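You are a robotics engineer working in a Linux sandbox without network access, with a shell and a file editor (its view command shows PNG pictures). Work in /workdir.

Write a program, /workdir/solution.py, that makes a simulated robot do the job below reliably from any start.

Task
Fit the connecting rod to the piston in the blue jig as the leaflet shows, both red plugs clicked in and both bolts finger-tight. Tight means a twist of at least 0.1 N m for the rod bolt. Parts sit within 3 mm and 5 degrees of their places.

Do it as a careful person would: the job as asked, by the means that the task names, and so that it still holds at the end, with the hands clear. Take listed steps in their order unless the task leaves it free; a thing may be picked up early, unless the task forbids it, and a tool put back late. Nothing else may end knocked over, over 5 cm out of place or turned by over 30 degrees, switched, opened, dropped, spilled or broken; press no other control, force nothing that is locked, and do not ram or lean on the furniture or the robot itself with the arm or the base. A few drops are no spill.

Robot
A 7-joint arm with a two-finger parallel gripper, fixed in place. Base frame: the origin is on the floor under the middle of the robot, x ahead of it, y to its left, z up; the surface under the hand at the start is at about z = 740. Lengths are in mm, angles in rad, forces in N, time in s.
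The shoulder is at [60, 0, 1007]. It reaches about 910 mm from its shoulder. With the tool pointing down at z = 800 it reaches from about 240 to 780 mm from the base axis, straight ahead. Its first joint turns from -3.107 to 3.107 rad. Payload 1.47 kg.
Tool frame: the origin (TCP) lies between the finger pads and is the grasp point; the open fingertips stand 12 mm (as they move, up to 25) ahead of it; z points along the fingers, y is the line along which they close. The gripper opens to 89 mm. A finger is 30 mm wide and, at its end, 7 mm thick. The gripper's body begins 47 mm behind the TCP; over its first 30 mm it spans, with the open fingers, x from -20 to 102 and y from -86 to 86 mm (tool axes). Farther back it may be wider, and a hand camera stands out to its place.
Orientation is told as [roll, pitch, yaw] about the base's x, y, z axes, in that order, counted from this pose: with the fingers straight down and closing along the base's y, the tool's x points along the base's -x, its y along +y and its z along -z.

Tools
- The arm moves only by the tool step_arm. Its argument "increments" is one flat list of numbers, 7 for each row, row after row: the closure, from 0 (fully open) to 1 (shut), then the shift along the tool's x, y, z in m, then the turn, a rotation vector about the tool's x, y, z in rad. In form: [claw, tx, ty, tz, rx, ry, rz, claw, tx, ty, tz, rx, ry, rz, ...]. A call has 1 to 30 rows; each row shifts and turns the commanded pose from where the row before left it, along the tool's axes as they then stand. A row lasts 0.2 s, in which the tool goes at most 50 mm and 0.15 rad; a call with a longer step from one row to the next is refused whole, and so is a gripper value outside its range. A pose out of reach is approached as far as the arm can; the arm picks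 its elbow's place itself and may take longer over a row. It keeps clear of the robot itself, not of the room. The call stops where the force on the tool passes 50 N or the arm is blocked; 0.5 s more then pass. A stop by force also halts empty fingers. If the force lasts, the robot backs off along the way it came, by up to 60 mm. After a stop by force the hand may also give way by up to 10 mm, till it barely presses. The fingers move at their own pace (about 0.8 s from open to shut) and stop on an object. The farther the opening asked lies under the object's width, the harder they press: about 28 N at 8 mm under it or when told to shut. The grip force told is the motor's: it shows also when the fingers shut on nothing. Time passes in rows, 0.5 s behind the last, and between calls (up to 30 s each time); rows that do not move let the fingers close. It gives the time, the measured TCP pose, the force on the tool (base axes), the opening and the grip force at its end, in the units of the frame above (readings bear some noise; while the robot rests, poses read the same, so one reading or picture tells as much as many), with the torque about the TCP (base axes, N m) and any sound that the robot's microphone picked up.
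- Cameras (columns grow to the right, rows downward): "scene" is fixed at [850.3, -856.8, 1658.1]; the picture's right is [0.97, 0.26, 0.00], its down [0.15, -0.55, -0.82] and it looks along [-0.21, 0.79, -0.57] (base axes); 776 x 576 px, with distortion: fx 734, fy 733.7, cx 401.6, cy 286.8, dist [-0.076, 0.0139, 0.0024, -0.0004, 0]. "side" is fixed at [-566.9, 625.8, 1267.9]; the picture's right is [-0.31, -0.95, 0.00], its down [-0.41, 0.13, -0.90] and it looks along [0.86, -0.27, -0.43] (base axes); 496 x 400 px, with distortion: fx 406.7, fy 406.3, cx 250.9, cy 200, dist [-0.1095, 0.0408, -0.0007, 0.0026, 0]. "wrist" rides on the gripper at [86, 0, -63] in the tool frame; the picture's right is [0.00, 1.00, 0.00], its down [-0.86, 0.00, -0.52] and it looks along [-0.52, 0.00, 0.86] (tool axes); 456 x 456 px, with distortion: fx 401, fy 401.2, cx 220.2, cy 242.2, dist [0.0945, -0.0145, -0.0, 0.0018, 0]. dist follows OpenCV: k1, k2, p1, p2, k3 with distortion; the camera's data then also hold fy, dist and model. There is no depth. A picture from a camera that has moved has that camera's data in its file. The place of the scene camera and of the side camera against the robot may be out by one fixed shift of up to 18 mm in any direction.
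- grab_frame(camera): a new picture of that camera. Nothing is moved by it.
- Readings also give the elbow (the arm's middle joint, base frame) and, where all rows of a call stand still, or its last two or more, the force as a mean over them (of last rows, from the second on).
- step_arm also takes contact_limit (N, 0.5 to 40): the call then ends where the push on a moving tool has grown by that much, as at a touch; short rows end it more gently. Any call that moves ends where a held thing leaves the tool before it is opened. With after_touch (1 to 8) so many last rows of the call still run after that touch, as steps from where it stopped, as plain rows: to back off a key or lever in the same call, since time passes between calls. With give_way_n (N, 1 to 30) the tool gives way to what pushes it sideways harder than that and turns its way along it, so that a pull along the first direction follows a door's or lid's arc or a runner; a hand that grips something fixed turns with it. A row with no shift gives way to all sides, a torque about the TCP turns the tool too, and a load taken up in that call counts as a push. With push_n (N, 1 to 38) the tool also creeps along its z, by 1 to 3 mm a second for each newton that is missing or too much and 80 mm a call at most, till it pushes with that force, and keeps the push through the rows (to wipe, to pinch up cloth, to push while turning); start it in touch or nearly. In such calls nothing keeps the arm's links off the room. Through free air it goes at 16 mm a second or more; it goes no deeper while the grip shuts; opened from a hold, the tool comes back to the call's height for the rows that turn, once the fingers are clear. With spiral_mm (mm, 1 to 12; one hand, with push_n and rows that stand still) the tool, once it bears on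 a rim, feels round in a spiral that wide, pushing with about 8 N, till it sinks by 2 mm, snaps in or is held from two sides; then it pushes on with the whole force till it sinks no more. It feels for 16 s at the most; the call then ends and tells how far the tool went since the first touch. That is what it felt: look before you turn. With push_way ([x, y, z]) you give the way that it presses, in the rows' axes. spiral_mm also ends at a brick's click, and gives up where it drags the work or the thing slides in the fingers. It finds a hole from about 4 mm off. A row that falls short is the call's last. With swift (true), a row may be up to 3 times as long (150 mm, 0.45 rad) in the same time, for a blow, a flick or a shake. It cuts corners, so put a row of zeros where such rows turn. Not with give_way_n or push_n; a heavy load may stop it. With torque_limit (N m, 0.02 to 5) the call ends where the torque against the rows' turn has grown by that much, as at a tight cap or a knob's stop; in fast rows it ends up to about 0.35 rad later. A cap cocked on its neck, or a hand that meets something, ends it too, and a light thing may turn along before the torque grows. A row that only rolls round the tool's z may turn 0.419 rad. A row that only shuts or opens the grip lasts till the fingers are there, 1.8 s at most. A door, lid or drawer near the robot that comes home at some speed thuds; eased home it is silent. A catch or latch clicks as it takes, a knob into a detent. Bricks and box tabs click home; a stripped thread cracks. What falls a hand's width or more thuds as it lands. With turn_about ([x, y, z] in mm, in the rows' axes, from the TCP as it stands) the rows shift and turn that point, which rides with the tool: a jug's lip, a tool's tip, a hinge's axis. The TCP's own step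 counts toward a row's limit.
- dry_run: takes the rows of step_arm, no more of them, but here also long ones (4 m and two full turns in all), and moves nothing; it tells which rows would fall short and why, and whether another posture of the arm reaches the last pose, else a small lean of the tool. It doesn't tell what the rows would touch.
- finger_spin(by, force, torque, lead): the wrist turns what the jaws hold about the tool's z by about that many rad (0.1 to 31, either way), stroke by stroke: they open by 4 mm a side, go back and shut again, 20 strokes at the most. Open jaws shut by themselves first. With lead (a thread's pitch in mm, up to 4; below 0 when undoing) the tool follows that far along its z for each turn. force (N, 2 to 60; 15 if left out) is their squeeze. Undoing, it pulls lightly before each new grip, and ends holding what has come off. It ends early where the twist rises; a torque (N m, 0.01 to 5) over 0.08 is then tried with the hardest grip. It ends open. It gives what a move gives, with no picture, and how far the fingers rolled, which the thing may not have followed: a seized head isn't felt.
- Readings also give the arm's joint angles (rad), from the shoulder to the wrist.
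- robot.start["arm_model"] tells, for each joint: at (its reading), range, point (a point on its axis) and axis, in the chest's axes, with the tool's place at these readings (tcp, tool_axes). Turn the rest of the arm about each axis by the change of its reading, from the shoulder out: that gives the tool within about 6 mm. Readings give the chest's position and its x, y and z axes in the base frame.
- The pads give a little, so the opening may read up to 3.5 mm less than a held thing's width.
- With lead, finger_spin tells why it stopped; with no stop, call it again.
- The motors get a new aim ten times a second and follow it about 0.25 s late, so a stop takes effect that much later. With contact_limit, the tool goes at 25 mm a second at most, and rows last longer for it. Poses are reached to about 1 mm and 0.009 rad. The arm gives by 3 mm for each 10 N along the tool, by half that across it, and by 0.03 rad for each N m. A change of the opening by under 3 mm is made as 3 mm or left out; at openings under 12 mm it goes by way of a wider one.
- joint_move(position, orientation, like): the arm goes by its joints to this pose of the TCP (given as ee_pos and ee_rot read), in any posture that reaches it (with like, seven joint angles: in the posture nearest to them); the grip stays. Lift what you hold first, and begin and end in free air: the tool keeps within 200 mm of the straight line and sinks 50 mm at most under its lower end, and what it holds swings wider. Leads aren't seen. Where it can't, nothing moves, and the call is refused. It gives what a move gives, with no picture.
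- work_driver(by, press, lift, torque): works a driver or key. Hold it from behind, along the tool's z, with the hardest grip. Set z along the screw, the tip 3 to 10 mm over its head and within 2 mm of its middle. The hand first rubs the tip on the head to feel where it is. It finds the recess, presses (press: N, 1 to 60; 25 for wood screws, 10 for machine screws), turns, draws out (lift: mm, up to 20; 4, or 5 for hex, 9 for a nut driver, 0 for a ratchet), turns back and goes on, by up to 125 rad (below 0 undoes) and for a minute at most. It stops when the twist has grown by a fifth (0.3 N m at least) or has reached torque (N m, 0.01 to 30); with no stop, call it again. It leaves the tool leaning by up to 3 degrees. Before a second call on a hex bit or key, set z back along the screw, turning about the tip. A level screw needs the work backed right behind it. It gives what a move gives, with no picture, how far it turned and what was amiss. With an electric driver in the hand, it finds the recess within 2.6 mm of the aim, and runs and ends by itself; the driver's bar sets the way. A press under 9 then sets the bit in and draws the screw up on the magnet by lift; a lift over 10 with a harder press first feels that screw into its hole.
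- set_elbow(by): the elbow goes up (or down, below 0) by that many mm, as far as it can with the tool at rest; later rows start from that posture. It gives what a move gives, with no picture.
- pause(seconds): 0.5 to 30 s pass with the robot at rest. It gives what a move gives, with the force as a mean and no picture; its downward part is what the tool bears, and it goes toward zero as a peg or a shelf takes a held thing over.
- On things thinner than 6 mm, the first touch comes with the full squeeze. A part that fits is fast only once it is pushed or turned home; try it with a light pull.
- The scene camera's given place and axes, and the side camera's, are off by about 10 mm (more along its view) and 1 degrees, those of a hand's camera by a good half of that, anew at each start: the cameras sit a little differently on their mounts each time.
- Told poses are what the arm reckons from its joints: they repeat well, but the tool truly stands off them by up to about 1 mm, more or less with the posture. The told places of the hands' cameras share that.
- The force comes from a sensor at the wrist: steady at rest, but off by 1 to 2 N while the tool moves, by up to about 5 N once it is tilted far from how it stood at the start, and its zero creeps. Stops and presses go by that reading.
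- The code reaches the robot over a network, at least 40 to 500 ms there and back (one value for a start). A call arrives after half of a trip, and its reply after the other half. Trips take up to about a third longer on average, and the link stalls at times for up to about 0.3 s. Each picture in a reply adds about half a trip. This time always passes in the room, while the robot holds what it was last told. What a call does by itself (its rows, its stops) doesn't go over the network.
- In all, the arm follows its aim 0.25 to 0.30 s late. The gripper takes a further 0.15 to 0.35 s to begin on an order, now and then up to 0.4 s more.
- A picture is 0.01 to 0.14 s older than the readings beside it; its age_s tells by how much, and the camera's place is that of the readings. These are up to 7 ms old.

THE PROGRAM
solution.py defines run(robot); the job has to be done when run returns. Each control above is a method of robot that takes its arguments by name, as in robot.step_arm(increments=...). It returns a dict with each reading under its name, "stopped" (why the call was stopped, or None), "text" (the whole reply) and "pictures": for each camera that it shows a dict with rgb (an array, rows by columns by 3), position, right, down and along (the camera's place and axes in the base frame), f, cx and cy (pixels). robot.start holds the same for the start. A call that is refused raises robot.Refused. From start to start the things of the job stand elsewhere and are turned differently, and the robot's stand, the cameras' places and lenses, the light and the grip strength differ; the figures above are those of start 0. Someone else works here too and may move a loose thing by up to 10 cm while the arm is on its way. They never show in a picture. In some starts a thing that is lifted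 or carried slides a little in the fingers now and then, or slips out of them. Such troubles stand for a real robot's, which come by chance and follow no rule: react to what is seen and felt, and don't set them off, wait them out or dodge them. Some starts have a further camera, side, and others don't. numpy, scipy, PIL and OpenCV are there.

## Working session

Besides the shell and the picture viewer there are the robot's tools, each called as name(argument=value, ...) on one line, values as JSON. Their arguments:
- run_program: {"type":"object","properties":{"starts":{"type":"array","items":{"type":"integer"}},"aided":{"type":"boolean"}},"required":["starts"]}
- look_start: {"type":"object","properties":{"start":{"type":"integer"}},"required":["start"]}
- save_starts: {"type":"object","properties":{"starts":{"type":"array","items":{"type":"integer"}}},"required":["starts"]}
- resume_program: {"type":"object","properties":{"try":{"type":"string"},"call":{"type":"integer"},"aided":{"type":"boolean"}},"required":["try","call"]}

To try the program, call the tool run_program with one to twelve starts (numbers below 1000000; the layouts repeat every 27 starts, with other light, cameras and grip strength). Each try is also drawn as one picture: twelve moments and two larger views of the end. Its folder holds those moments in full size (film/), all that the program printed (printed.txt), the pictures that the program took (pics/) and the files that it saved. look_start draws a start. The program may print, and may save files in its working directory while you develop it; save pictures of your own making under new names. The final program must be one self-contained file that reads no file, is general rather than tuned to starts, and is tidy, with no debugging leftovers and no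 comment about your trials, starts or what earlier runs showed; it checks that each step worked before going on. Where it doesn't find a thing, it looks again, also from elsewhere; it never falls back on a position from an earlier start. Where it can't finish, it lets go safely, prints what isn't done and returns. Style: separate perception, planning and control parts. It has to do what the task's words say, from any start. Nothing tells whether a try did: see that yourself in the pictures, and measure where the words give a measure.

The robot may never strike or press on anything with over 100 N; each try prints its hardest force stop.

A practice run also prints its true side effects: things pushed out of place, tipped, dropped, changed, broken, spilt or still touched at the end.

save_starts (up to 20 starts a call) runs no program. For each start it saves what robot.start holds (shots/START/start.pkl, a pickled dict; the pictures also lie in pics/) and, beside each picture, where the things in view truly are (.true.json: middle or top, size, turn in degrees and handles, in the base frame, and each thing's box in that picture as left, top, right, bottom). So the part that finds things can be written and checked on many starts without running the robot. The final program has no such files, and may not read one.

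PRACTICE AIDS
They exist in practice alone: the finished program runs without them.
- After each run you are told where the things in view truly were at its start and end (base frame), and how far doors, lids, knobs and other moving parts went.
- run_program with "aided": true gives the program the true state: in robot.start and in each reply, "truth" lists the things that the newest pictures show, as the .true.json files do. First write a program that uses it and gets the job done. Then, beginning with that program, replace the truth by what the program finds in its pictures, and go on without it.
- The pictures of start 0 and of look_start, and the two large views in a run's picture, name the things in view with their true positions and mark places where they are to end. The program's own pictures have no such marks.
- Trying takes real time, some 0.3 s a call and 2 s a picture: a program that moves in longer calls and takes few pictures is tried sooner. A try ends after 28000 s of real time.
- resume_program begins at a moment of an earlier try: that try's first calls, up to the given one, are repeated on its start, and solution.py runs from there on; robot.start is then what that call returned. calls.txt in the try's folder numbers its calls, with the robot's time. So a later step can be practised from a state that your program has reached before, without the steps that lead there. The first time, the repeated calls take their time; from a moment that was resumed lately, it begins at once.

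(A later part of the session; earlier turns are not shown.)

```bash
cd /workdir; ls; wc -l src/*.py
```

```text
D4.npy
dev.py
devlib.py
e1.py
e10.py
e11.py
e12.py
e13.py
e14.py
e15.py
e16.py
e17.py
e2.py
e3.py
e4.py
e5.py
e6.py
e7.py
e8.py
e9.py
ed.py
f1.py
f2.py
f3.py
f4.py
f5.py
fd.py
fitdims.py
harness.py
jig1.pkl
jig4.pkl
lib.py
lib0.py
log.txt
m1.py
m10.py
m2.py
m3.py
m4.py
m5.py
m6.py
m7.py
m8.py
m9.py
meas.py
mk.sh
mont.py
old
pics
pics.py
roll.py
runs
shots
show.py
slips.py
solution.py
src
start0
sum.py
t0.py
t1.py
t10.py
t11.py
t12.py
t13.py
t14.py
t15.py
t16.py
t17.py
t18.py
t19.py
t2.py
t20.py
t21.py
t22.py
t23.py
t24.py
t25.py
t26.py
t27.py
t28.py
t29.py
t3.py
t30.py
t31.py
t32.py
t33.py
t34.py
t35.py
t36.py
t37.py
t38.py
t39.py
t4.py
t40.py
t41.py
t42.py
t43.py
t44.py
t45.py
t46.py
t47.py
t48.py
t49.py
t5.py
t50.py
t51.py
t52.py
t53.py
t6.py
t7.py
t8.py
t9.py
t_kin.py
tr.py
truthlib.py
v
x1.py
x2.py
x3.py
x4.py
x5.py
x6.py
x7.py
x8.py
   127 src/a_geom.py
   163 src/b_mesh.py
   245 src/c_models.py
   170 src/d1_view.py
   114 src/d2_fit.py
    89 src/d3_jig.py
   146 src/d4_fixtures.py
    88 src/d5_parts.py
   108 src/d6_scene.py
    93 src/p1_kin.py
   122 src/p2_room.py
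   130 src/p3_route.py
   169 src/p4_grasp.py
   220 src/p4b_rough.py
   113 src/p4c_transfer.py
    59 src/p5_seats.py
    48 src/p6_look.py
   162 src/q1_arm.py
   103 src/q2_lookout.py
   212 src/q3_handler.py
   202 src/q4_job.py
  2883 total
```

```bash
cd /workdir; cat src/q4_job.py
```

```text
class Job:
    """Works through the leaflet: brings each part to its seat, makes it fast, and checks it."""

    TRIES = 7
    TIGHT = 0.15

    def __init__(self, arm, lookout):
        self.arm, self.lookout, self.scene, self.handler = arm, lookout, lookout.scene, Handler(arm, lookout)
        self.seats = assembly(self.scene.jig)
        self.to_do = dict(self.seats)

    def work(self):
        for name, seat in list(self.to_do.items()):
            for attempt in range(self.TRIES):
                try:
                    self.handler.recover()
                    self.fit(name, seat, 0.5 * attempt)
                    break
                except TROUBLES as setback:
                    print(f"{name}: {setback}")
            else:
                return
            del self.to_do[name]

    def fit(self, name, seat, boldness):
        if name not in self.scene.fitted:
            self.handler.fetch(seat, boldness)
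            if seat.kind is ROD:
                self.rake_out()
            visit = self.insert(seat)
            self.scene.fitted[name] = Part(seat.kind, seat.short(visit.gap if seat.kind is PIN else 0))
            self.handler.leave(visit)
        if seat.kind is PIN:
            self.push_home(name, seat, boldness)
        elif seat.kind is BOLT:
            self.tighten(name, seat, boldness)
        elif name == "lower shell":
            self.level(name, seat, boldness)
        elif seat.kind is not PLUG:
            self.check(name, seat, 4.5 if seat.kind is SHELL else 2.6, rad(12 if seat.kind is SLEEVE else 7))
        if seat.kind in (CORE, CAP):
            with contextlib.suppress(Setback):
                self.centre_core(boldness)

    def rake_out(self):
        """Pushes the parts that the fingers could not get at into the open, with the rod that is in the hand."""
        scene, handler = self.scene, self.handler
        built = [Part(seat.kind, seat.T) for seat in self.seats.values() if seat.kind is not BOLT]
        later = Space(self.arm.kinematics, [*scene.obstacles(*scene.loose), *built])
        for part in scene.loose:
            if part.lying and handler.holds_load() and not within_grasp(later, part):
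                handler.sight_load(self.lookout.picture())
                with contextlib.suppress(Setback):
                    freed = handler.shove(part, lambda by: all(within_grasp(later, part, by * s) for s in (1, 0.8)))
                    if not freed and not rough_holds(later, part):
                        handler.shove(part)

    def insert(self, seat):
        """Brings the load into its seat, lining it up anew where it does not go in; gives the visit."""
        arm, handler = self.arm, self.handler
        for _ in range(3):
            visit = handler.line_up(seat)
            if (self.click_in if seat.kind is PLUG else self.put_in)(visit, seat):
                return visit
            if not handler.holds_load():
                raise Setback("it slipped out")
            arm.shift(-seat.way * ((arm.aim[:3, 3] - visit.loaded[:3, 3]) @ seat.way), 3, 25)
        raise Setback("it does not go in")

    def put_in(self, visit, seat):
        """Lowers or slides the load in, feeling for the hole if it lands on the rim; tells whether it went in."""
        arm, handler = self.arm, self.handler
        heavy = seat.kind in (ROD, PIN)
        beyond = 0 if seat.kind in (PIN, BOLT) or seat is self.seats["upper shell"] else visit.gap + 3
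        if handler.advance(visit, seat.way, beyond, 8 if heavy else 4) > 1.8 and handler.holds_load():
            arm.feel_in(seat.way, 8 if heavy else 5, 3)
            if handler.holds_load():
                handler.sight_load(self.lookout.picture())
        if not handler.holds_load():
            return False
        part = handler.load.part_at(arm.T)
        short = (apply(seat.T, part.mesh.middle) - part.middle) @ seat.way
        aside, angle = seat.kind.misfit(part.T, seat.short(short))
        return short < visit.gap + 2.2 and aside < 3 and angle < rad(8)

    def click_in(self, visit, seat):
        """Presses a plug in, ever harder; tells whether it clicked."""
        arm, handler, clicks = self.arm, self.handler, self.arm.clicks
        handler.advance(visit, seat.way, 6, 8)
        for force in (12, 22, 36):
            if arm.clicks == clicks and handler.holds_load():
                arm.feel_in(seat.way, force, 2.5)
        if arm.clicks > clicks:
            arm.rest(2)
            arm.shift(arm.force / 6, 1.5, 20)
        return arm.clicks > clicks

    def reach_for(self, name, seat, holds, boldness):
        """Brings the empty hand to where it goes in to work on a fitted part with one of the holds."""
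        holds.cost = holds.cost + boldness * DICE.random(len(holds))
        visit = visit_with(self.handler.space(self.scene.fitted[name]), seat, holds, AS_IT_IS)
        if visit is None:
            raise Setback("the hand cannot get at it")
        self.handler.approach(visit.loaded, visit.loaded_q, visit.width)
        self.handler.aim_by_sight(visit, self.lookout.picture())
        return visit

    def push_home(self, name, seat, boldness):
        """Pushes the pin to the piston's middle with the fingertips."""
        pin = self.scene.fitted[name]
        run = gap(pin.T, seat.T)[0] + 12
        visit = self.reach_for(name, Seat(PIN, seat.T, seat.way, [run], [(3, 0, 0)]), pin_pushes(), boldness)
        short = self.handler.advance(visit, seat.way, 2.5, 20) + visit.gap
        pin.T = seat.short(max(short, 0))
        self.arm.shift(-seat.way * 16, 3, 20)
        if short > 2.8:
            raise Setback(f"it sticks {short:.0f} mm short of its place")

    def level(self, name, seat, boldness):
        """Presses the higher end of the lower shell flush with the rod's split face, till it lies level."""
        for allowed in (1, 1.5, 2, 2.5):
            views = self.check(name, seat, 5, rad(30))
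            roll = shell_roll(seat, views, self.scene.bodies(self.scene.fitted[name]))
            if abs(roll) < rad(allowed):
                return
            visit = self.reach_for(name, Seat(SHELL, seat.T, -Z, [25], [(2, 0, 0)]), shell_presses(np.sign(roll)), boldness)
            self.handler.advance(visit, -Z, 8, 10)
            self.arm.slide(visit.loaded, 4, 30)
        raise Setback("it does not lie level")

    def centre_core(self, boldness):
        """Draws the core, and with it the shells, to the rod's middle by shutting the jaws on it, if it stands off."""
        arm, core, seat = self.arm, self.scene.fitted["core"], self.seats["core"]
        found = seated(seat, self.lookout.close_look(core, 2, (40, 60)), self.scene.bodies(core), 1.5)
        if found.share > 0.22 and abs((found.middle - core.middle) @ self.scene.jig[:3, 0]) > 1:
            visit = self.reach_for("core", Seat(CORE, seat.T, -Z, [40], [(0, 0, 0)]), core_clamps(), boldness)
            if self.handler.advance(visit, -Z, 0, 5) < 2:
                arm.set_jaws(29)
                arm.set_jaws(visit.width)
            arm.slide(visit.loaded, 4, 10)

    def tighten(self, name, seat, boldness):
        """Screws a bolt in with the fingers till it is tight; one that has sunk past its thread is lifted into it."""
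        self.check(name, seat, 9)
        arm, sunk = self.arm, gap(self.scene.fitted[name].T, seat.T)[0] < 3.5
        visit = self.reach_for(name, Seat(BOLT, seat.T, -Z, [35], [(0, 0, 0)]), bolt_turns(self.handler.space(), seat), boldness)
        if self.handler.advance(visit, -Z, 0, 5) > 2:
            arm.slide(visit.loaded, 4, 10)
            raise Setback("the fingers do not get round its head")
        if sunk:
            arm.set_jaws(0)
            arm.shift(12 * Z, 1, 5)
            arm.set_jaws(visit.width)
            arm.slide(visit.tool, 2, 5)
        tight = arm.screw(13, self.TIGHT, 11)
        arm.shift(35 * Z, 4, 10)
        if not tight:
            raise Setback("it does not get tight")
        self.check(name, seat)

    def check(self, name, seat, slack=2.6, slant=rad(7)):
        """Looks whether a part sits in its seat, and gives the views; if it does not, it counts as loose again."""
        scene, part, views = self.scene, self.scene.fitted[name], []
        for slants in ((40, 60), (20, 50)):
            views += self.lookout.close_look(part, 2, slants)
            found = seated(seat, views, scene.bodies(part))
            distance, angle = seat.kind.misfit(found.T, seat.T)
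            if found.share > 0.22 and distance < slack and angle < slant:
                part.T = found.T if distance > 2.6 else seat.T
                return views
        del scene.fitted[name]
        if found.share > 0.3:
            scene.loose.append(found)
            raise Setback(f"it sits {distance:.1f} mm and {math.degrees(angle):.0f} degrees off")
        self.lookout.search(seat.kind, part.middle)
        raise Setback("it is not in its place")

    def withdraw(self):
        """Empties the hand and draws the arm back from the bench."""
        self.handler.recover()
        self.handler.go_aloft()


def run(robot):
    arm = Arm(robot)
    lookout = Lookout(arm)
    for attempt in range(3):
        try:
            lookout.survey(use_fixed_cameras=attempt == 0)
            break
        except TROUBLES as setback:
            print(f"survey: {setback}")
    if lookout.scene is None:
        print("Not done: nothing was fitted, as the jig was not found.")
        return
    job = Job(arm, lookout)
    job.work()
    try:
        job.withdraw()
    except TROUBLES as setback:
        print(f"withdrawing: {setback}")
    print(f"Not done: {', '.join(job.to_do)}." if job.to_do else "All parts are fitted.")
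```

```bash
cd /workdir; cat src/q3_handler.py
```

```text
class Load:
    """A part in the hand: `hold` is the tool's pose in the part's frame, `origin` the visit that picked it up."""

    def __init__(self, kind, hold, opening, origin):
        self.kind, self.hold, self.opening, self.origin = kind, hold, opening, origin

    @property
    def balls(self):
        return load_of(self.kind, self.hold)

    def part_at(self, tool):
        return Part(self.kind, tool @ inv(self.hold))


class Handler:
    """Picks parts up, carries them and sets them down. `unsure` are places where things may not lie as charted."""

    def __init__(self, arm, lookout):
        self.arm, self.lookout, self.scene, self.load, self.unsure = arm, lookout, lookout.scene, None, []

    def space(self, *without):
        return Space(self.arm.kinematics, self.scene.obstacles(*without))

    def go_aloft(self):
        """Draws the arm back, high over the bench."""
        q = np.array([heading(self.scene.jig[:3, 3]), -0.3, 0, 1.9, 0, np.pi - 1.6, 0])
        self.arm.travel(self.scene.obstacles(), self.arm.kinematics.forward(q)[0][0], q)

    def approach(self, goal, posture, opening):
        """Brings the empty hand to the goal, with the jaws at the opening."""
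        arm = self.arm
        if abs(opening - arm.opening) > 1:
            if min(self.space().margins(arm.q[None], round(jaws, 0))[0]
                   for jaws in np.linspace(arm.opening, opening, 5)[1:]) < 3:
                self.go_aloft()
            arm.set_jaws(opening)
        arm.travel(self.scene.obstacles(), goal, posture)

    def pick(self, part, views, visit):
        arm, scene, kind, others = self.arm, self.scene, part.kind, self.scene.bodies(part)
        self.approach(visit.empty, visit.empty_q, visit.opening)
        views = [*views, self.lookout.picture()]
        seen = best_fit(kind, [part.T], views[-1:], others, spread([1, 1, 1, 0.02, 0.02, 0.02]), (4, 2))
        if seen.share < 0.2 and seen.length > 15:
            raise Setback(f"the {kind.name} is no longer there")
        arm.true_up()
        if not arm.slide(visit.tool, 3, 5) and gap(arm.T, visit.tool)[0] > 2.5:
            arm.slide(visit.empty, 4, 12)
            self.unsure.append(part.middle)
            raise Setback(f"the hand met something on its way to the {kind.name}")
        views += [self.lookout.picture()] * 2
        freedom = spread([1, 1, 0.2, 3e-4, 3e-4, 0.03] if part.lying else [1, 1, 1, 0.01, 0.01, 0.01])
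        seen = best_fit(kind, [part.T], views, others, freedom, (4, 2))
        hold = clamped(kind, inv(arm.T) @ seen.T @ inv(part.T) @ visit.tool @ inv(visit.hold), visit.hold)
        arm.set_jaws(0)
        if not min(visit.width - 5, 3) < arm.opening < visit.width + 2.2:
            self.leave(visit)
            raise Setback(f"the jaws did not close on the {kind.name} as they should")
        scene.loose.remove(part)
        self.load = Load(kind, hold, arm.opening, visit)
        if not arm.shift(visit.loaded[:3, 3] - visit.tool[:3, 3], 4, 14) or not self.holds_load():
            raise Setback(f"the {kind.name} did not come up")

    def holds_load(self):
        return self.load is not None and self.arm.opening > 0.5 * self.load.opening

    def visit_with_load(self, seat, alike=None):
        seat = copy.copy(seat)
        seat.steepest += rad(8)
        return visit_with(self.space(), seat, Holds(self.load.hold, self.load.origin.width), alike)

    def carry(self, visit):
        """Brings the load to where it goes in at the visit."""
        load = self.load
        if visit is None:
            raise Setback(f"the {load.kind.name} cannot be brought to its place as it is held")
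        load.hold = visit.hold
        if np.all(np.less(gap(self.arm.aim, visit.loaded), (8, 0.12))):
            self.arm.slide(visit.loaded, 3, 12)
        else:
            self.arm.travel(self.scene.obstacles(), visit.loaded, visit.loaded_q, load.balls)
        if not self.holds_load():
            raise Setback(f"the {load.kind.name} slipped out")
        return visit

    def sight_load(self, view):
        """Corrects the hold by what the view shows of the load; tells whether it had slid markedly."""
        expected = self.load.part_at(view.tool)
        seen = in_hand(expected, view, self.scene.bodies())
        self.load.hold = inv(seen.T) @ view.tool
        distance, angle = seen.kind.misfit(seen.T, expected.T)
        return distance > 1.2 or angle > rad(2.5)

    def aim_by_sight(self, visit, view):
        """Moves the visit by as much as the view shows the jig to be off, and trues the hand up for it."""
        scene = self.scene
        marks = [scene.jig_body, scene.piston, *(part for part in scene.fitted.values() if part.kind in (ROD, CAP))]
        visit.shift(common_shift(marks, view, scene.bodies() + ([self.load.part_at(view.tool)] if self.load else [])))
        self.arm.true_up()

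    def line_up(self, seat):
        """Carries the load to its seat, and gives the visit as corrected by sight."""
        if not self.holds_load():
            raise Setback(f"the {seat.kind.name} slipped out")
        visit = self.carry(self.visit_with_load(seat))
        view = self.lookout.picture()
        if self.sight_load(view):
            anew = self.visit_with_load(seat, AS_IT_IS) or self.visit_with_load(seat)
            if anew or gap(self.load.hold, visit.hold)[1] > rad(5):
                visit, view = self.carry(anew), self.lookout.picture()
        visit.shift(apply(visit.tool @ inv(visit.hold), seat.kind.mesh.middle) - self.load.part_at(visit.tool).middle)
        self.aim_by_sight(visit, view)
        return visit

    def advance(self, visit, way, beyond, touch):
        """Goes in at the visit till a touch, at most so far beyond it; tells how far short of it the tool stays."""
        if self.short_of(visit, way) < 16 or self.arm.slide(shifted(visit.tool, -way * 14), 2.5, touch):
            self.arm.slide(shifted(visit.tool, way * beyond), 1.2, touch)
        return self.short_of(visit, way)

    def short_of(self, visit, way):
        return (visit.tool[:3, 3] - self.arm.T[:3, 3]) @ way

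    def leave(self, visit):
        self.load = None
        self.arm.set_jaws(visit.opening)
        self.arm.shift(visit.empty[:3, 3] - visit.tool[:3, 3], 4, 10)

    def set_down(self, visit):
        """Lowers the load onto what is under it and lets it go, as a loose part."""
        if self.advance(visit, -Z, 0 if visit.gap else 5, 4) > 13:
            self.arm.slide(visit.loaded, 4, 12)
            raise Setback(f"something is in the way of the {self.load.kind.name}")
        part = self.load.part_at(shifted(self.arm.T, -Z * visit.gap))
        part.share = 1.0
        self.scene.loose.append(part)
        self.leave(visit)

    def shove(self, part, wanted=None):
        """Pushes a part out of a tight place, by a shift that is wanted; tells whether there was a way to."""
        arm, load, space = self.arm, self.load, self.space(part)
        pushers = [RodEnd(load.hold, load.origin.width)] if load else [Fingertips(0.0), Fingertips(88.0)]
        plan = plan_shove(space, part, filter(wanted or np.any, roomier_shifts(space, part)), pushers)
        if plan is None:
            return False
        pusher, start, posture, by = plan
        if load:
            arm.travel(self.scene.obstacles(), start, posture, load.balls)
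            self.unsure.append(part.middle + by)
            self.rake(by)
        else:
            self.approach(start, posture, pusher.opening)
            arm.true_up()
            arm.shift(by, 2, 8)
        went = (arm.T[:3, 3] - start[:3, 3]) @ unit(by)
        part.T = shifted(part.T, unit(by) * max(went - pusher.sway, 0))
        arm.shift(-unit(by) * np.clip(went, 0, 8), 2, 15)
        return True

    def rake(self, by):
        """Pushes with the load, a short way at a time, as long as it does not swivel in the jaws."""
        hold, legs = self.load.hold, math.ceil(np.linalg.norm(by) / 15)
        self.arm.true_up()
        for _ in range(legs):
            went = self.arm.shift(by / legs, 2, 4.5)
            if not self.holds_load():
                return
            self.sight_load(self.lookout.picture())
            if not went or gap(self.load.hold, hold)[1] > rad(3):
                return

    def fetch(self, seat, boldness):
        """Takes a part in such a way that it can go to the seat, by way of the bench if need be."""
        for _ in range(6):
            part, views = self.lookout.locate(seat)
            transfer = Transfer(self.space(part), self.scene.jig, part, seat, boldness)
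            if not transfer.has_way_in:
                raise Setback("the hand cannot get at its place")
            plan = transfer.by_grips()
            if plan is None:
                plan = transfer.anyhow()
                if (plan is None or boldness % 1 or aslant(plan[0].tool)) and self.shove(part):
                    continue
            if plan is None:
                raise Setback(f"there is no way to take the {part.kind.name}")
            visit, goal = plan
            self.pick(part, views, visit)
            if goal is seat:
                return
            self.set_down(self.carry(self.visit_with_load(goal)))
        raise Setback(f"no good hold on the {seat.kind.name} was found")

    def recover(self):
        """Ends with an empty hand and a true chart: puts a load back, or looks for one that was lost."""
        arm, load = self.arm, self.load
        if load is not None:
            arm.rest(4)
            if self.holds_load():
                if gap(arm.aim, load.origin.tool)[0] > gap(load.origin.loaded, load.origin.tool)[0] + 3:
                    arm.travel(self.scene.obstacles(), load.origin.loaded, load.origin.loaded_q, load.balls)
                self.set_down(load.origin)
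            elif load.kind is ROD:
                self.load, self.scene.rod_fell, arm.bumped = None, True, True
            else:
                self.load = None
                self.lookout.search(load.kind, load.part_at(arm.T).middle)
        if arm.bumped:
            arm.bumped, self.unsure = False, [None]
        while self.unsure:
            self.lookout.search(None, self.unsure.pop())
```

```bash
cd /workdir; cat src/p4b_rough.py; cat src/p3_route.py
```

```text
NOSE = 20 * Z
ROD_END = Mesh([lathe([(0, -12), (18.2, -12), (18.2, 12), (0, 12)], 32)], spacing=4)


def random_tools(point, nose, scatter, count=24000):
    """Tool poses that point downward in any way, with the nose, a point in the tool's frame, about the point."""
    ways = DICE.normal(size=(count, 3))
    ways[:, 2] = -np.abs(ways[:, 2]) - 0.25 * np.hypot(ways[:, 0], ways[:, 1])
    z, y = unit(ways), unit(np.cross(ways, DICE.normal(size=(count, 3))))
    poses = np.tile(np.eye(4), (count, 1, 1))
    poses[:, :3, :3] = np.stack([np.cross(y, z), y, z], 2)
    offsets = DICE.uniform(-1, 1, (count, 3)) * scatter * np.where(DICE.random((count, 1)) < 0.5, [1, 0, 1], 1)
    poses[:, :3, 3] = point + np.einsum("nij,nj->ni", poses[:, :3, :3], offsets - nose)
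    return poses


def climb(space, poses, nose, judge, rounds=60):
    """Tool poses without a fault, found by bettering the given ones at random; judge gives faults and costs."""
    kinematics = space.kinematics

    def rate(poses, q, reached):
        faults, costs = judge(poses)
        beyond = shortfall(q, kinematics.low + kinematics.ABOVE_LOW + 0.05) + shortfall(
            -q, kinematics.BELOW_HIGH + 0.05 - kinematics.high)
        room = space.of_arm(q, 15)
        faults = faults + 0.3 * shortfall(room, 4) + 30 * beyond.sum(1) + 50 * ~reached
        return faults, 3 * (faults > 0) + faults + 0.3 * (costs + kinematics.strain(q) + 0.03 * (15 - room))

    poses = poses[kinematics.in_reach(poses)]
    if len(poses) < 100:
        return poses[:0]
    poses = poses[np.argsort(np.concatenate([judge(some)[0] for some in np.array_split(poses, 10)]))[:1500]]
    q, reached = kinematics.solve(poses)
    faults, scores = rate(poses, q, reached)
    for keep, size in zip(np.geomspace(400, 50, rounds).astype(int), np.geomspace(1, 0.15, rounds)):
        best, brood = np.argsort(scores)[:keep], 1200 // keep
        poses, q, faults, scores = poses[best], q[best], faults[best], scores[best]
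        parents = np.repeat(np.arange(len(best)), brood)
        steps = DICE.normal(size=(len(parents), 6)) * size * DICE.uniform(0.2, 1.3, (len(parents), 1))
        tried = poses[parents]
        tried[:, :3, 3] += tried[:, :3, :3] @ nose + steps[:, :3] * [4, 4, 1.5]
        tried[:, :3, :3] = turn(0.13 * steps[:, 3:]) @ tried[:, :3, :3]
        tried[:, :3, 3] -= tried[:, :3, :3] @ nose
        tried_q, reached = kinematics.refine(tried, q[parents], 8)
        tried_faults, tried_scores = rate(tried, tried_q, reached)
        child = np.argmin(tried_scores.reshape(-1, brood), axis=1) + np.arange(len(best)) * brood
        better = tried_scores[child] < scores
        for old, new in ((poses, tried), (q, tried_q), (faults, tried_faults), (scores, tried_scores)):
            old[better] = new[child[better]]
    order = np.argsort(scores)
    return poses[order[faults[order] == 0]]


def crowding(space, poses, openings, with_bulk=True):
    """Faults and costs of the hand's nearness to things, each pose with its own opening."""
    faults, costs = np.zeros(len(poses)), np.zeros(len(poses))
    for opening in np.unique(openings):
        index = np.flatnonzero(openings == opening)
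        room = space.of_blades(poses[index], float(opening), 2.5)
        faults[index] += shortfall(room, 0.7)
        costs[index] += 0.4 * (2.5 - room)
        for balls in bulk(float(opening)) if with_bulk else ():
            room = balls.clearance(poses[index], space.bodies, 8)
            faults[index] += 0.5 * shortfall(room, 2.6)
            costs[index] += 0.03 * (8 - room) ** 2
    return faults, costs


def pinch(space, part, poses):
    """How jaws at the poses would close on the part: faults, costs, the width held and the opening needed."""
    points = apply(part.T, thinned(part.mesh.points, part.mesh.radius / 14)).astype(np.float32)
    axes, origins = poses[:, :3, :3].astype(np.float32), poses[:, None, :3, 3].astype(np.float32)
    x, y, z = np.moveaxis((points - origins) @ axes, 2, 0)
    tips = np.array([fingertip(min(2 * half + 4, 88)) for half in np.abs(y).max(1)], np.float32)[:, None]
    inside = np.minimum(np.minimum(15 - np.abs(x), tips - z), z - tips + 40)
    faults, ends, middles, spreads = np.zeros(len(poses)), [], [], 0
    for side in (y, -y):
        firm = side - np.maximum(2.5 - inside, 0)
        outmost = firm.max(1, keepdims=True)
        ends.append(np.max(side - 10 * np.maximum(-1.5 - inside, 0), axis=1))
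        faults += shortfall(outmost[:, 0], ends[-1] - 0.3) + shortfall(inside.max(1), 3.5)
        weights = np.exp((firm - outmost) / 0.5)
        weights /= weights.sum(1, keepdims=True)
        middles.append(np.stack([np.sum(weights * x, 1), np.sum(weights * z, 1)], 1))
        spreads += np.sqrt(np.sum(weights * ((x - middles[-1][:, :1]) ** 2 + (z - middles[-1][:, 1:]) ** 2), 1))
    width, opening = np.clip(ends[0] + ends[1], 1, 88), 2 * np.maximum(*ends) + 4
    skew = np.maximum(np.linalg.norm(middles[0] - middles[1], axis=1) - 0.7 * spreads, 0) / width
    middle = np.einsum("ni,nij->nj", part.middle - poses[:, :3, 3], poses[:, :3, :3])
    lever = np.linalg.norm(middle[:, ::2] - (middles[0] + middles[1]) / 2, axis=1)
    centred = np.tile(shifted(part.T, 2 * Z), (len(poses), 1, 1))
    centred[:, :3, 3] += poses[:, :3, 1] * (ends[1] - ends[0])[:, None] / 2
    faults += shortfall(load_of(part.kind, np.eye(4)).clearance(centred, space.bodies, 1), -1)
    faults += shortfall(5, centred[:, 2, 3] - part.T[2, 3]) + 10 * shortfall(0.7, skew)
    faults += 0.3 * shortfall(86, opening) + 0.3 * shortfall(width, 5)
    costs = 2.5 * skew + 8 * shortfall(0.3, skew) + 0.03 * lever + 0.04 * np.abs(ends[0] - ends[1]) + 0.15 * shortfall(spreads, 6)
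    return faults, costs, 4 * np.floor(width / 4), np.clip(4 * np.ceil(opening / 4), 12, 88)


def rough_holds(space, part):
    """Holds that take the part from where it lies in any way at all."""
    beside = Space(space.kinematics, [*space.bodies, part])

    def judge(poses):
        faults, costs, widths, openings = pinch(space, part, poses)
        (f1, c1), (f2, c2) = crowding(beside, poses, openings), crowding(space, poses, widths, False)
        return faults + f1 + f2, costs + c1 + c2 + 1.2 * (1 + poses[:, 2, 2])

    poses = climb(space, random_tools(part.middle, NOSE, [15, 38, 5]), NOSE, judge)
    if not len(poses):
        return ()
    _, costs, _, openings = pinch(space, part, poses)
    return Holds(inv(part.T) @ poses, openings - 4, costs, np.arange(len(poses)))


def aslant(tool):
    """Whether jaws that shut at this pose are apt to squeeze a part out along the bench."""
    return abs(tool[2, 1]) > math.sin(rad(20)) or -tool[2, 2] < math.cos(rad(48))


def roomier_shifts(space, part):
    """Level shifts, the best first, along which the part can slide to where it is easier to take."""
    kind, holds, kinematics = part.kind, holds_of(part.kind), space.kinematics
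    tools = (upright(part) @ kind.alike @ holds.T[:, None]).reshape(-1, 4, 4)
    tools = DICE.permutation(tools[(tools[:, 2, 2] < -0.4) & (tools[:, 2, 3] > part.middle[2])])[:4000]
    nearer = shifted(tools, 120 * level(heading(kinematics.shoulder - part.middle)))
    tools = tools[np.isfinite(space.postures(tools)[1]) | np.isfinite(space.postures(nearer)[1])]
    hand, skin, opening = bulk(24.0), load_of(kind, np.eye(4)), float(np.median(holds.width)) + 5

    def ease(by):
        there = shifted(tools, by)
        rooms = [3 * space.of_blades(there, opening, 5), *(balls.clearance(there, space.bodies, 15) for balls in hand)]
        return np.mean(np.sort(np.min([*rooms, 0.5 * kinematics.slack(there)], axis=0))[-5:])

    found, now = [], ease(0 * Z) if len(tools) else np.inf
    for bearing, length in grid(span(0, 345, 15), (15, 30, 55, 90, 125)):
        by = length * level(rad(bearing))
        path = shifted(np.tile(part.T, (16, 1, 1)), np.linspace(by / 16, 1.1 * by, 16) + 2 * Z)
        if skin.clearance(path, space.bodies, 1).min() > -0.5 and len(tools):
            found.append((ease(by) - now, by))
    return [by for gain, by in sorted(found, key=lambda pair: -pair[0]) if gain > 1.5]


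def within_grasp(space, part, by=0.0):
    """Whether one of the grips that are known for the part could get at it, were it shifted so far."""
    return np.isfinite(Station(space, Seat(part.kind, shifted(upright(part), by)), holds_of(part.kind)).least).any()


class Fingertips:
    """Pushes with the fingers; half of a push is of use too."""

    load, nose, shortest, firm, sway = None, NOSE, 0.0, 2.3, 3

    def __init__(self, opening):
        self.opening, self.bodies = opening, fingers(np.eye(4), opening)

    def starts(self, part, way):
        return random_tools(part.middle - 10 * way, self.nose, [15, 3 + 0.6 * self.opening, 8], 10000)

    def crowding(self, space, poses):
        return crowding(space, poses, np.full(len(poses), self.opening))


class RodEnd(Fingertips):
    """Pushes with the small end of the rod, which reaches where the fingers cannot."""

    shortest, firm, sway = 0.8, 3.0, 7

    def __init__(self, hold, opening):
        end = Body(ROD_END, inv(hold) @ pose((0, 0, PIN_HEIGHT - SPLIT_HEIGHT)) @ Z_TO_X)
        self.opening, self.bodies, self.nose = opening, [end], end.middle
        self.load, self.up = load_of(ROD, hold), inv(hold)[:3, 2]

    def starts(self, part, way):
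        poses = random_tools(part.middle - 26 * way + 14 * Z, self.nose, [6, 6, 6], 20000)
        return poses[poses[:, 2, :3] @ self.up > 0.6]

    def crowding(self, space, poses):
        faults, costs = super().crowding(space, poses)
        room = self.load.clearance(shifted(poses, 4 * Z), space.bodies, 7)
        slant = np.arccos(np.clip(poses[:, 2, :3] @ self.up, -1, 1))
        faults += shortfall(room, 4) + shortfall(self.load.clearance(poses, space.bodies, 3), 2.5)
        height = (poses[:, :3, :3] @ self.nose + poses[:, :3, 3])[:, 2] - BENCH_HEIGHT
        return faults + 10 * shortfall(rad(45), slant), costs + 0.5 * (7 - room) + 2 * slant ** 2 + height


def plan_shove(space, part, shifts, pushers):
    """A straight move of one of the pushers that moves the part by one of the shifts, or None.

    It is given as the pusher, the tool's pose and posture at the start, and the shift.
    """
    skin, tried = apply(part.T, thinned(part.mesh.points, part.mesh.radius / 8)), []

    def bite(pusher, poses):
        local = (skin - poses[:, None, :3, 3]) @ poses[:, :3, :3]
        return -np.min([body.mesh.distance(apply(inv(body.T), local), 12).min(1) for body in pusher.bodies], axis=0)

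    def judge(poses, pusher, by):
        way, sway = unit(by), pusher.sway * np.cross(unit(by), Z)
        needed = max(17 * way, pusher.shortest * by, key=np.linalg.norm)
        faults, costs = np.mean([pusher.crowding(space, shifted(poses, share * needed)) for share in (0, 0.5, 1)], 0)
        onward = sum(pusher.crowding(space, shifted(poses, share * by))[0] for share in (0.7, 1.05))
        bites = np.min([bite(pusher, shifted(poses, (6 + pusher.sway) * way + side * sway)) for side in (1, -1)], 0)
        faults = 2 * faults + shortfall(-bite(pusher, poses), pusher.sway - 1) + shortfall(bites, pusher.firm)
        return faults, costs - bites + np.sqrt(onward)

    def unlike_the_others(by):
        return all(np.linalg.norm(by - other) > 0.4 * np.linalg.norm(other) for other in tried)

    for by in itertools.islice(filter(unlike_the_others, shifts), 3):
        tried.append(by)
        for pusher in pushers:
            way, length = unit(by), np.linalg.norm(by) + pusher.sway
            poses = climb(space, pusher.starts(part, way), pusher.nose, lambda poses: judge(poses, pusher, by), 40)[:10]
            starts = [(T, q) for T, q, cost in zip(poses, *space.postures(poses)) if np.isfinite(cost)]
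            for run, (T, q) in itertools.product(np.arange(length, max(14, pusher.shortest * length), -3), starts):
                if space.line(q, T, shifted(T, run * way), pusher.opening, pusher.load) is not None:
                    return pusher, T, q, run * way
    return None


class Router:
    """Finds ways between postures: by straight moves out of a tight place, by the joints through free air."""

    AIR = 11.0
    EFFORT = np.array([1.0, 1.0, 0.6, 0.8, 0.5, 0.6, 0.25])

    def __init__(self, space, opening, load):
        self.space, self.opening, self.load = space, opening, load
        self.kinematics = space.kinematics

    def exits(self, q, T):
        """Ways into free air of one straight move each. A way is a list of poses with their postures."""
        home = heading(self.kinematics.shoulder - T[:3, 3])
        slanting = [unit(level(home + rad(aside)) + rise * Z)
                    for rise in (1.0, 3.0, 0.2) for aside in (0, 45, -45, 90, -90, 135, -135)]
        found = []
        for way in (Z, -T[:3, 2], *slanting):
            if len(found) >= 6:
                break
            here, posture = T, q
            for length in (40, 100, 180, 270):
                there = shifted(T, way * length)
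                here, posture = there, self.space.line(posture, here, there, self.opening, self.load, 2.5)
                if posture is None:
                    break
                if self.space.margins(posture[None], self.opening, self.load)[0] > self.AIR:
                    found.append([(there, posture)])
        return found

    def crooked_exits(self, q, T):
        """Ways into free air of several straight moves, found by growing a tree of short moves at random."""
        poses, postures, parents = T[None], q[None], np.array([0])
        room = self.space.margins(postures, self.opening, self.load, poses)
        floor, shares, count = min(room[0] - 0.3, 0.5), np.arange(1, 7) / 6, 80
        for _ in range(45):
            heights = poses[:, 2, 3] - BENCH_HEIGHT
            if np.any((room > self.AIR) & (heights > 290)):
                break
            marks = (poses[:, :3] @ [[0, 90], [0, 0], [0, -90], [1, 1]]).reshape(-1, 6) // 30
            _, cell, crowd = np.unique(marks, axis=0, return_inverse=True, return_counts=True)
            odds = np.exp(room / 6 + np.minimum(heights, 300) / 35) / crowd[cell.ravel()] ** 1.5
            origins = DICE.choice(len(poses), count, p=odds / odds.sum())
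            shifts = 36 * unit(DICE.normal(size=(count, 3)) + 0.4 * Z)
            turns = DICE.normal(size=(count, 3)) * DICE.uniform(0, 0.12, (count, 1))
            tried = np.repeat(poses[origins], len(shares), axis=0)
            tried[:, :3, 3] += (shifts[:, None] * shares[:, None]).reshape(-1, 3)
            tried[:, :3, :3] = turn((turns[:, None] * shares[:, None]).reshape(-1, 3)) @ tried[:, :3, :3]
            before = np.repeat(postures[origins], len(shares), axis=0)
            reached, valid = self.kinematics.refine(tried, before, 10)
            margins = self.space.margins(reached, self.opening, self.load, tried)
            valid &= self.kinematics.within_limits(reached) & (np.abs(reached - before).max(1) < 0.5)
            valid &= margins > np.repeat(np.clip(room[origins] - 0.7, floor, 3), len(shares))
            lengths = np.cumprod(valid.reshape(count, -1), axis=1).sum(1)
            ends = (np.arange(count) * len(shares) + lengths - 1)[lengths > 0]
            poses, postures, room, parents = (np.concatenate(pair) for pair in (
                (poses, tried[ends]), (postures, reached[ends]), (room, margins[ends]), (parents, origins[lengths > 0])))
        found = []
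        for end in [i for i in np.argsort(-poses[:, 2, 3]) if room[i] > self.AIR][:2]:
            chain = [end]
            while chain[0]:
                chain.insert(0, parents[chain[0]])
            way = self._straightened([(poses[i], postures[i]) for i in chain])
            found += [way[:n] for n in range(1, len(way) + 1)
                      if self.space.margins(way[n - 1][1][None], self.opening, self.load)[0] > self.AIR]
        return found

    def _straightened(self, chain):
        """The chain's links after the first, without those that a straight move can skip."""
        way, at = [], 0
        while at < len(chain) - 1:
            here, q = chain[at]
            at = next((i for i in range(min(at + 8, len(chain) - 1), at + 1, -1)
                       if self.space.line(q, here, chain[i][0], self.opening, self.load, 3) is not None), at + 1)
            way.append(chain[at])
        return way

    def is_free(self, a, b):
        path = np.linspace(a, b, 2 + int(np.sum(np.abs(b - a) * self.EFFORT) / 0.02))
        return all(self.space.margins(q, self.opening, self.load).min() > self.AIR - 1 for q in (path[::9], path))

    def hubs(self, a, b, aside):
        """Drawn-in postures in free air, with the tool down or with the wrist as in a or b."""
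        faces = np.linspace(a[0] + 0.7 * a[2], b[0] + 0.7 * b[2], 3)
        found = []
        for (lean, elbow), by in itertools.product(((-0.48, 1.8), (-0.3, 1.95), (-0.1, 1.65)), aside):
            found += [[face + by, lean, 0, elbow, 0, np.pi - lean - elbow, (a[6] + b[6]) / 2] for face in faces]
            found += [[face + by, lean, 0, elbow, *end[4:]] for face, end in zip(faces[::2], (a, b))]
        found = np.array(found)
        found = found[(self.space.margins(found, self.opening, self.load) > self.AIR) & (np.abs(found[:, 0]) < 2.6)]
        return list(zip(self.kinematics.forward(found)[0], found))

    def route(self, start, start_pose, goal, goal_pose):
        """Legs (tool pose, posture, whether straight) from start to goal, or None."""
        if self.is_free(start, goal):
            return [(goal_pose, goal, False)]
        ends = [(start_pose, start), (goal_pose, goal)]
        outs, ins = self.exits(start, start_pose), self.exits(goal, goal_pose)
        legs = self._search(ends, outs, ins, self.hubs(start, goal, [0]))
        return legs or self._search(ends, outs + self.crooked_exits(start, start_pose),
                                    ins + self.crooked_exits(goal, goal_pose), self.hubs(start, goal, [0, -0.9, 0.9]))

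    def _search(self, ends, outs, ins, hubs):
        nodes = [*ends, *(way[-1] for way in outs + ins), *hubs]
        q = np.array([posture for _, posture in nodes])
        cost = np.abs(q[:, None] - q) @ self.EFFORT + 0.4
        for end in (0, 1):
            if self.space.margins(q[end][None], self.opening, self.load)[0] < self.AIR - 1:
                cost[end] = cost[:, end] = np.inf
        known = {(0, 2 + i): [(*link, True) for link in way] for i, way in enumerate(outs)}
        known.update({(2 + len(outs) + i, 1): [(*link, True) for link in [*way[-2::-1], ends[1]]]
                      for i, way in enumerate(ins)})
        for (i, j), legs in known.items():
            cost[i, j] = np.abs(q[i] - q[j]) @ self.EFFORT + 0.4 * len(legs)
        cost[0, 1] = np.inf
        while True:
            lengths, before = csgraph.dijkstra(cost, indices=0, return_predecessors=True)
            if not np.isfinite(lengths[1]):
                return None
            path = [1]
            while path[0] != 0:
                path.insert(0, before[path[0]])
            for i, j in zip(path, path[1:]):
                if (i, j) not in known and not self.is_free(q[i], q[j]):
                    cost[i, j] = np.inf
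                    break
                known.setdefault((i, j), [(*nodes[j], False)])
            else:
                return [leg for edge in zip(path, path[1:]) for leg in known[edge]]
```

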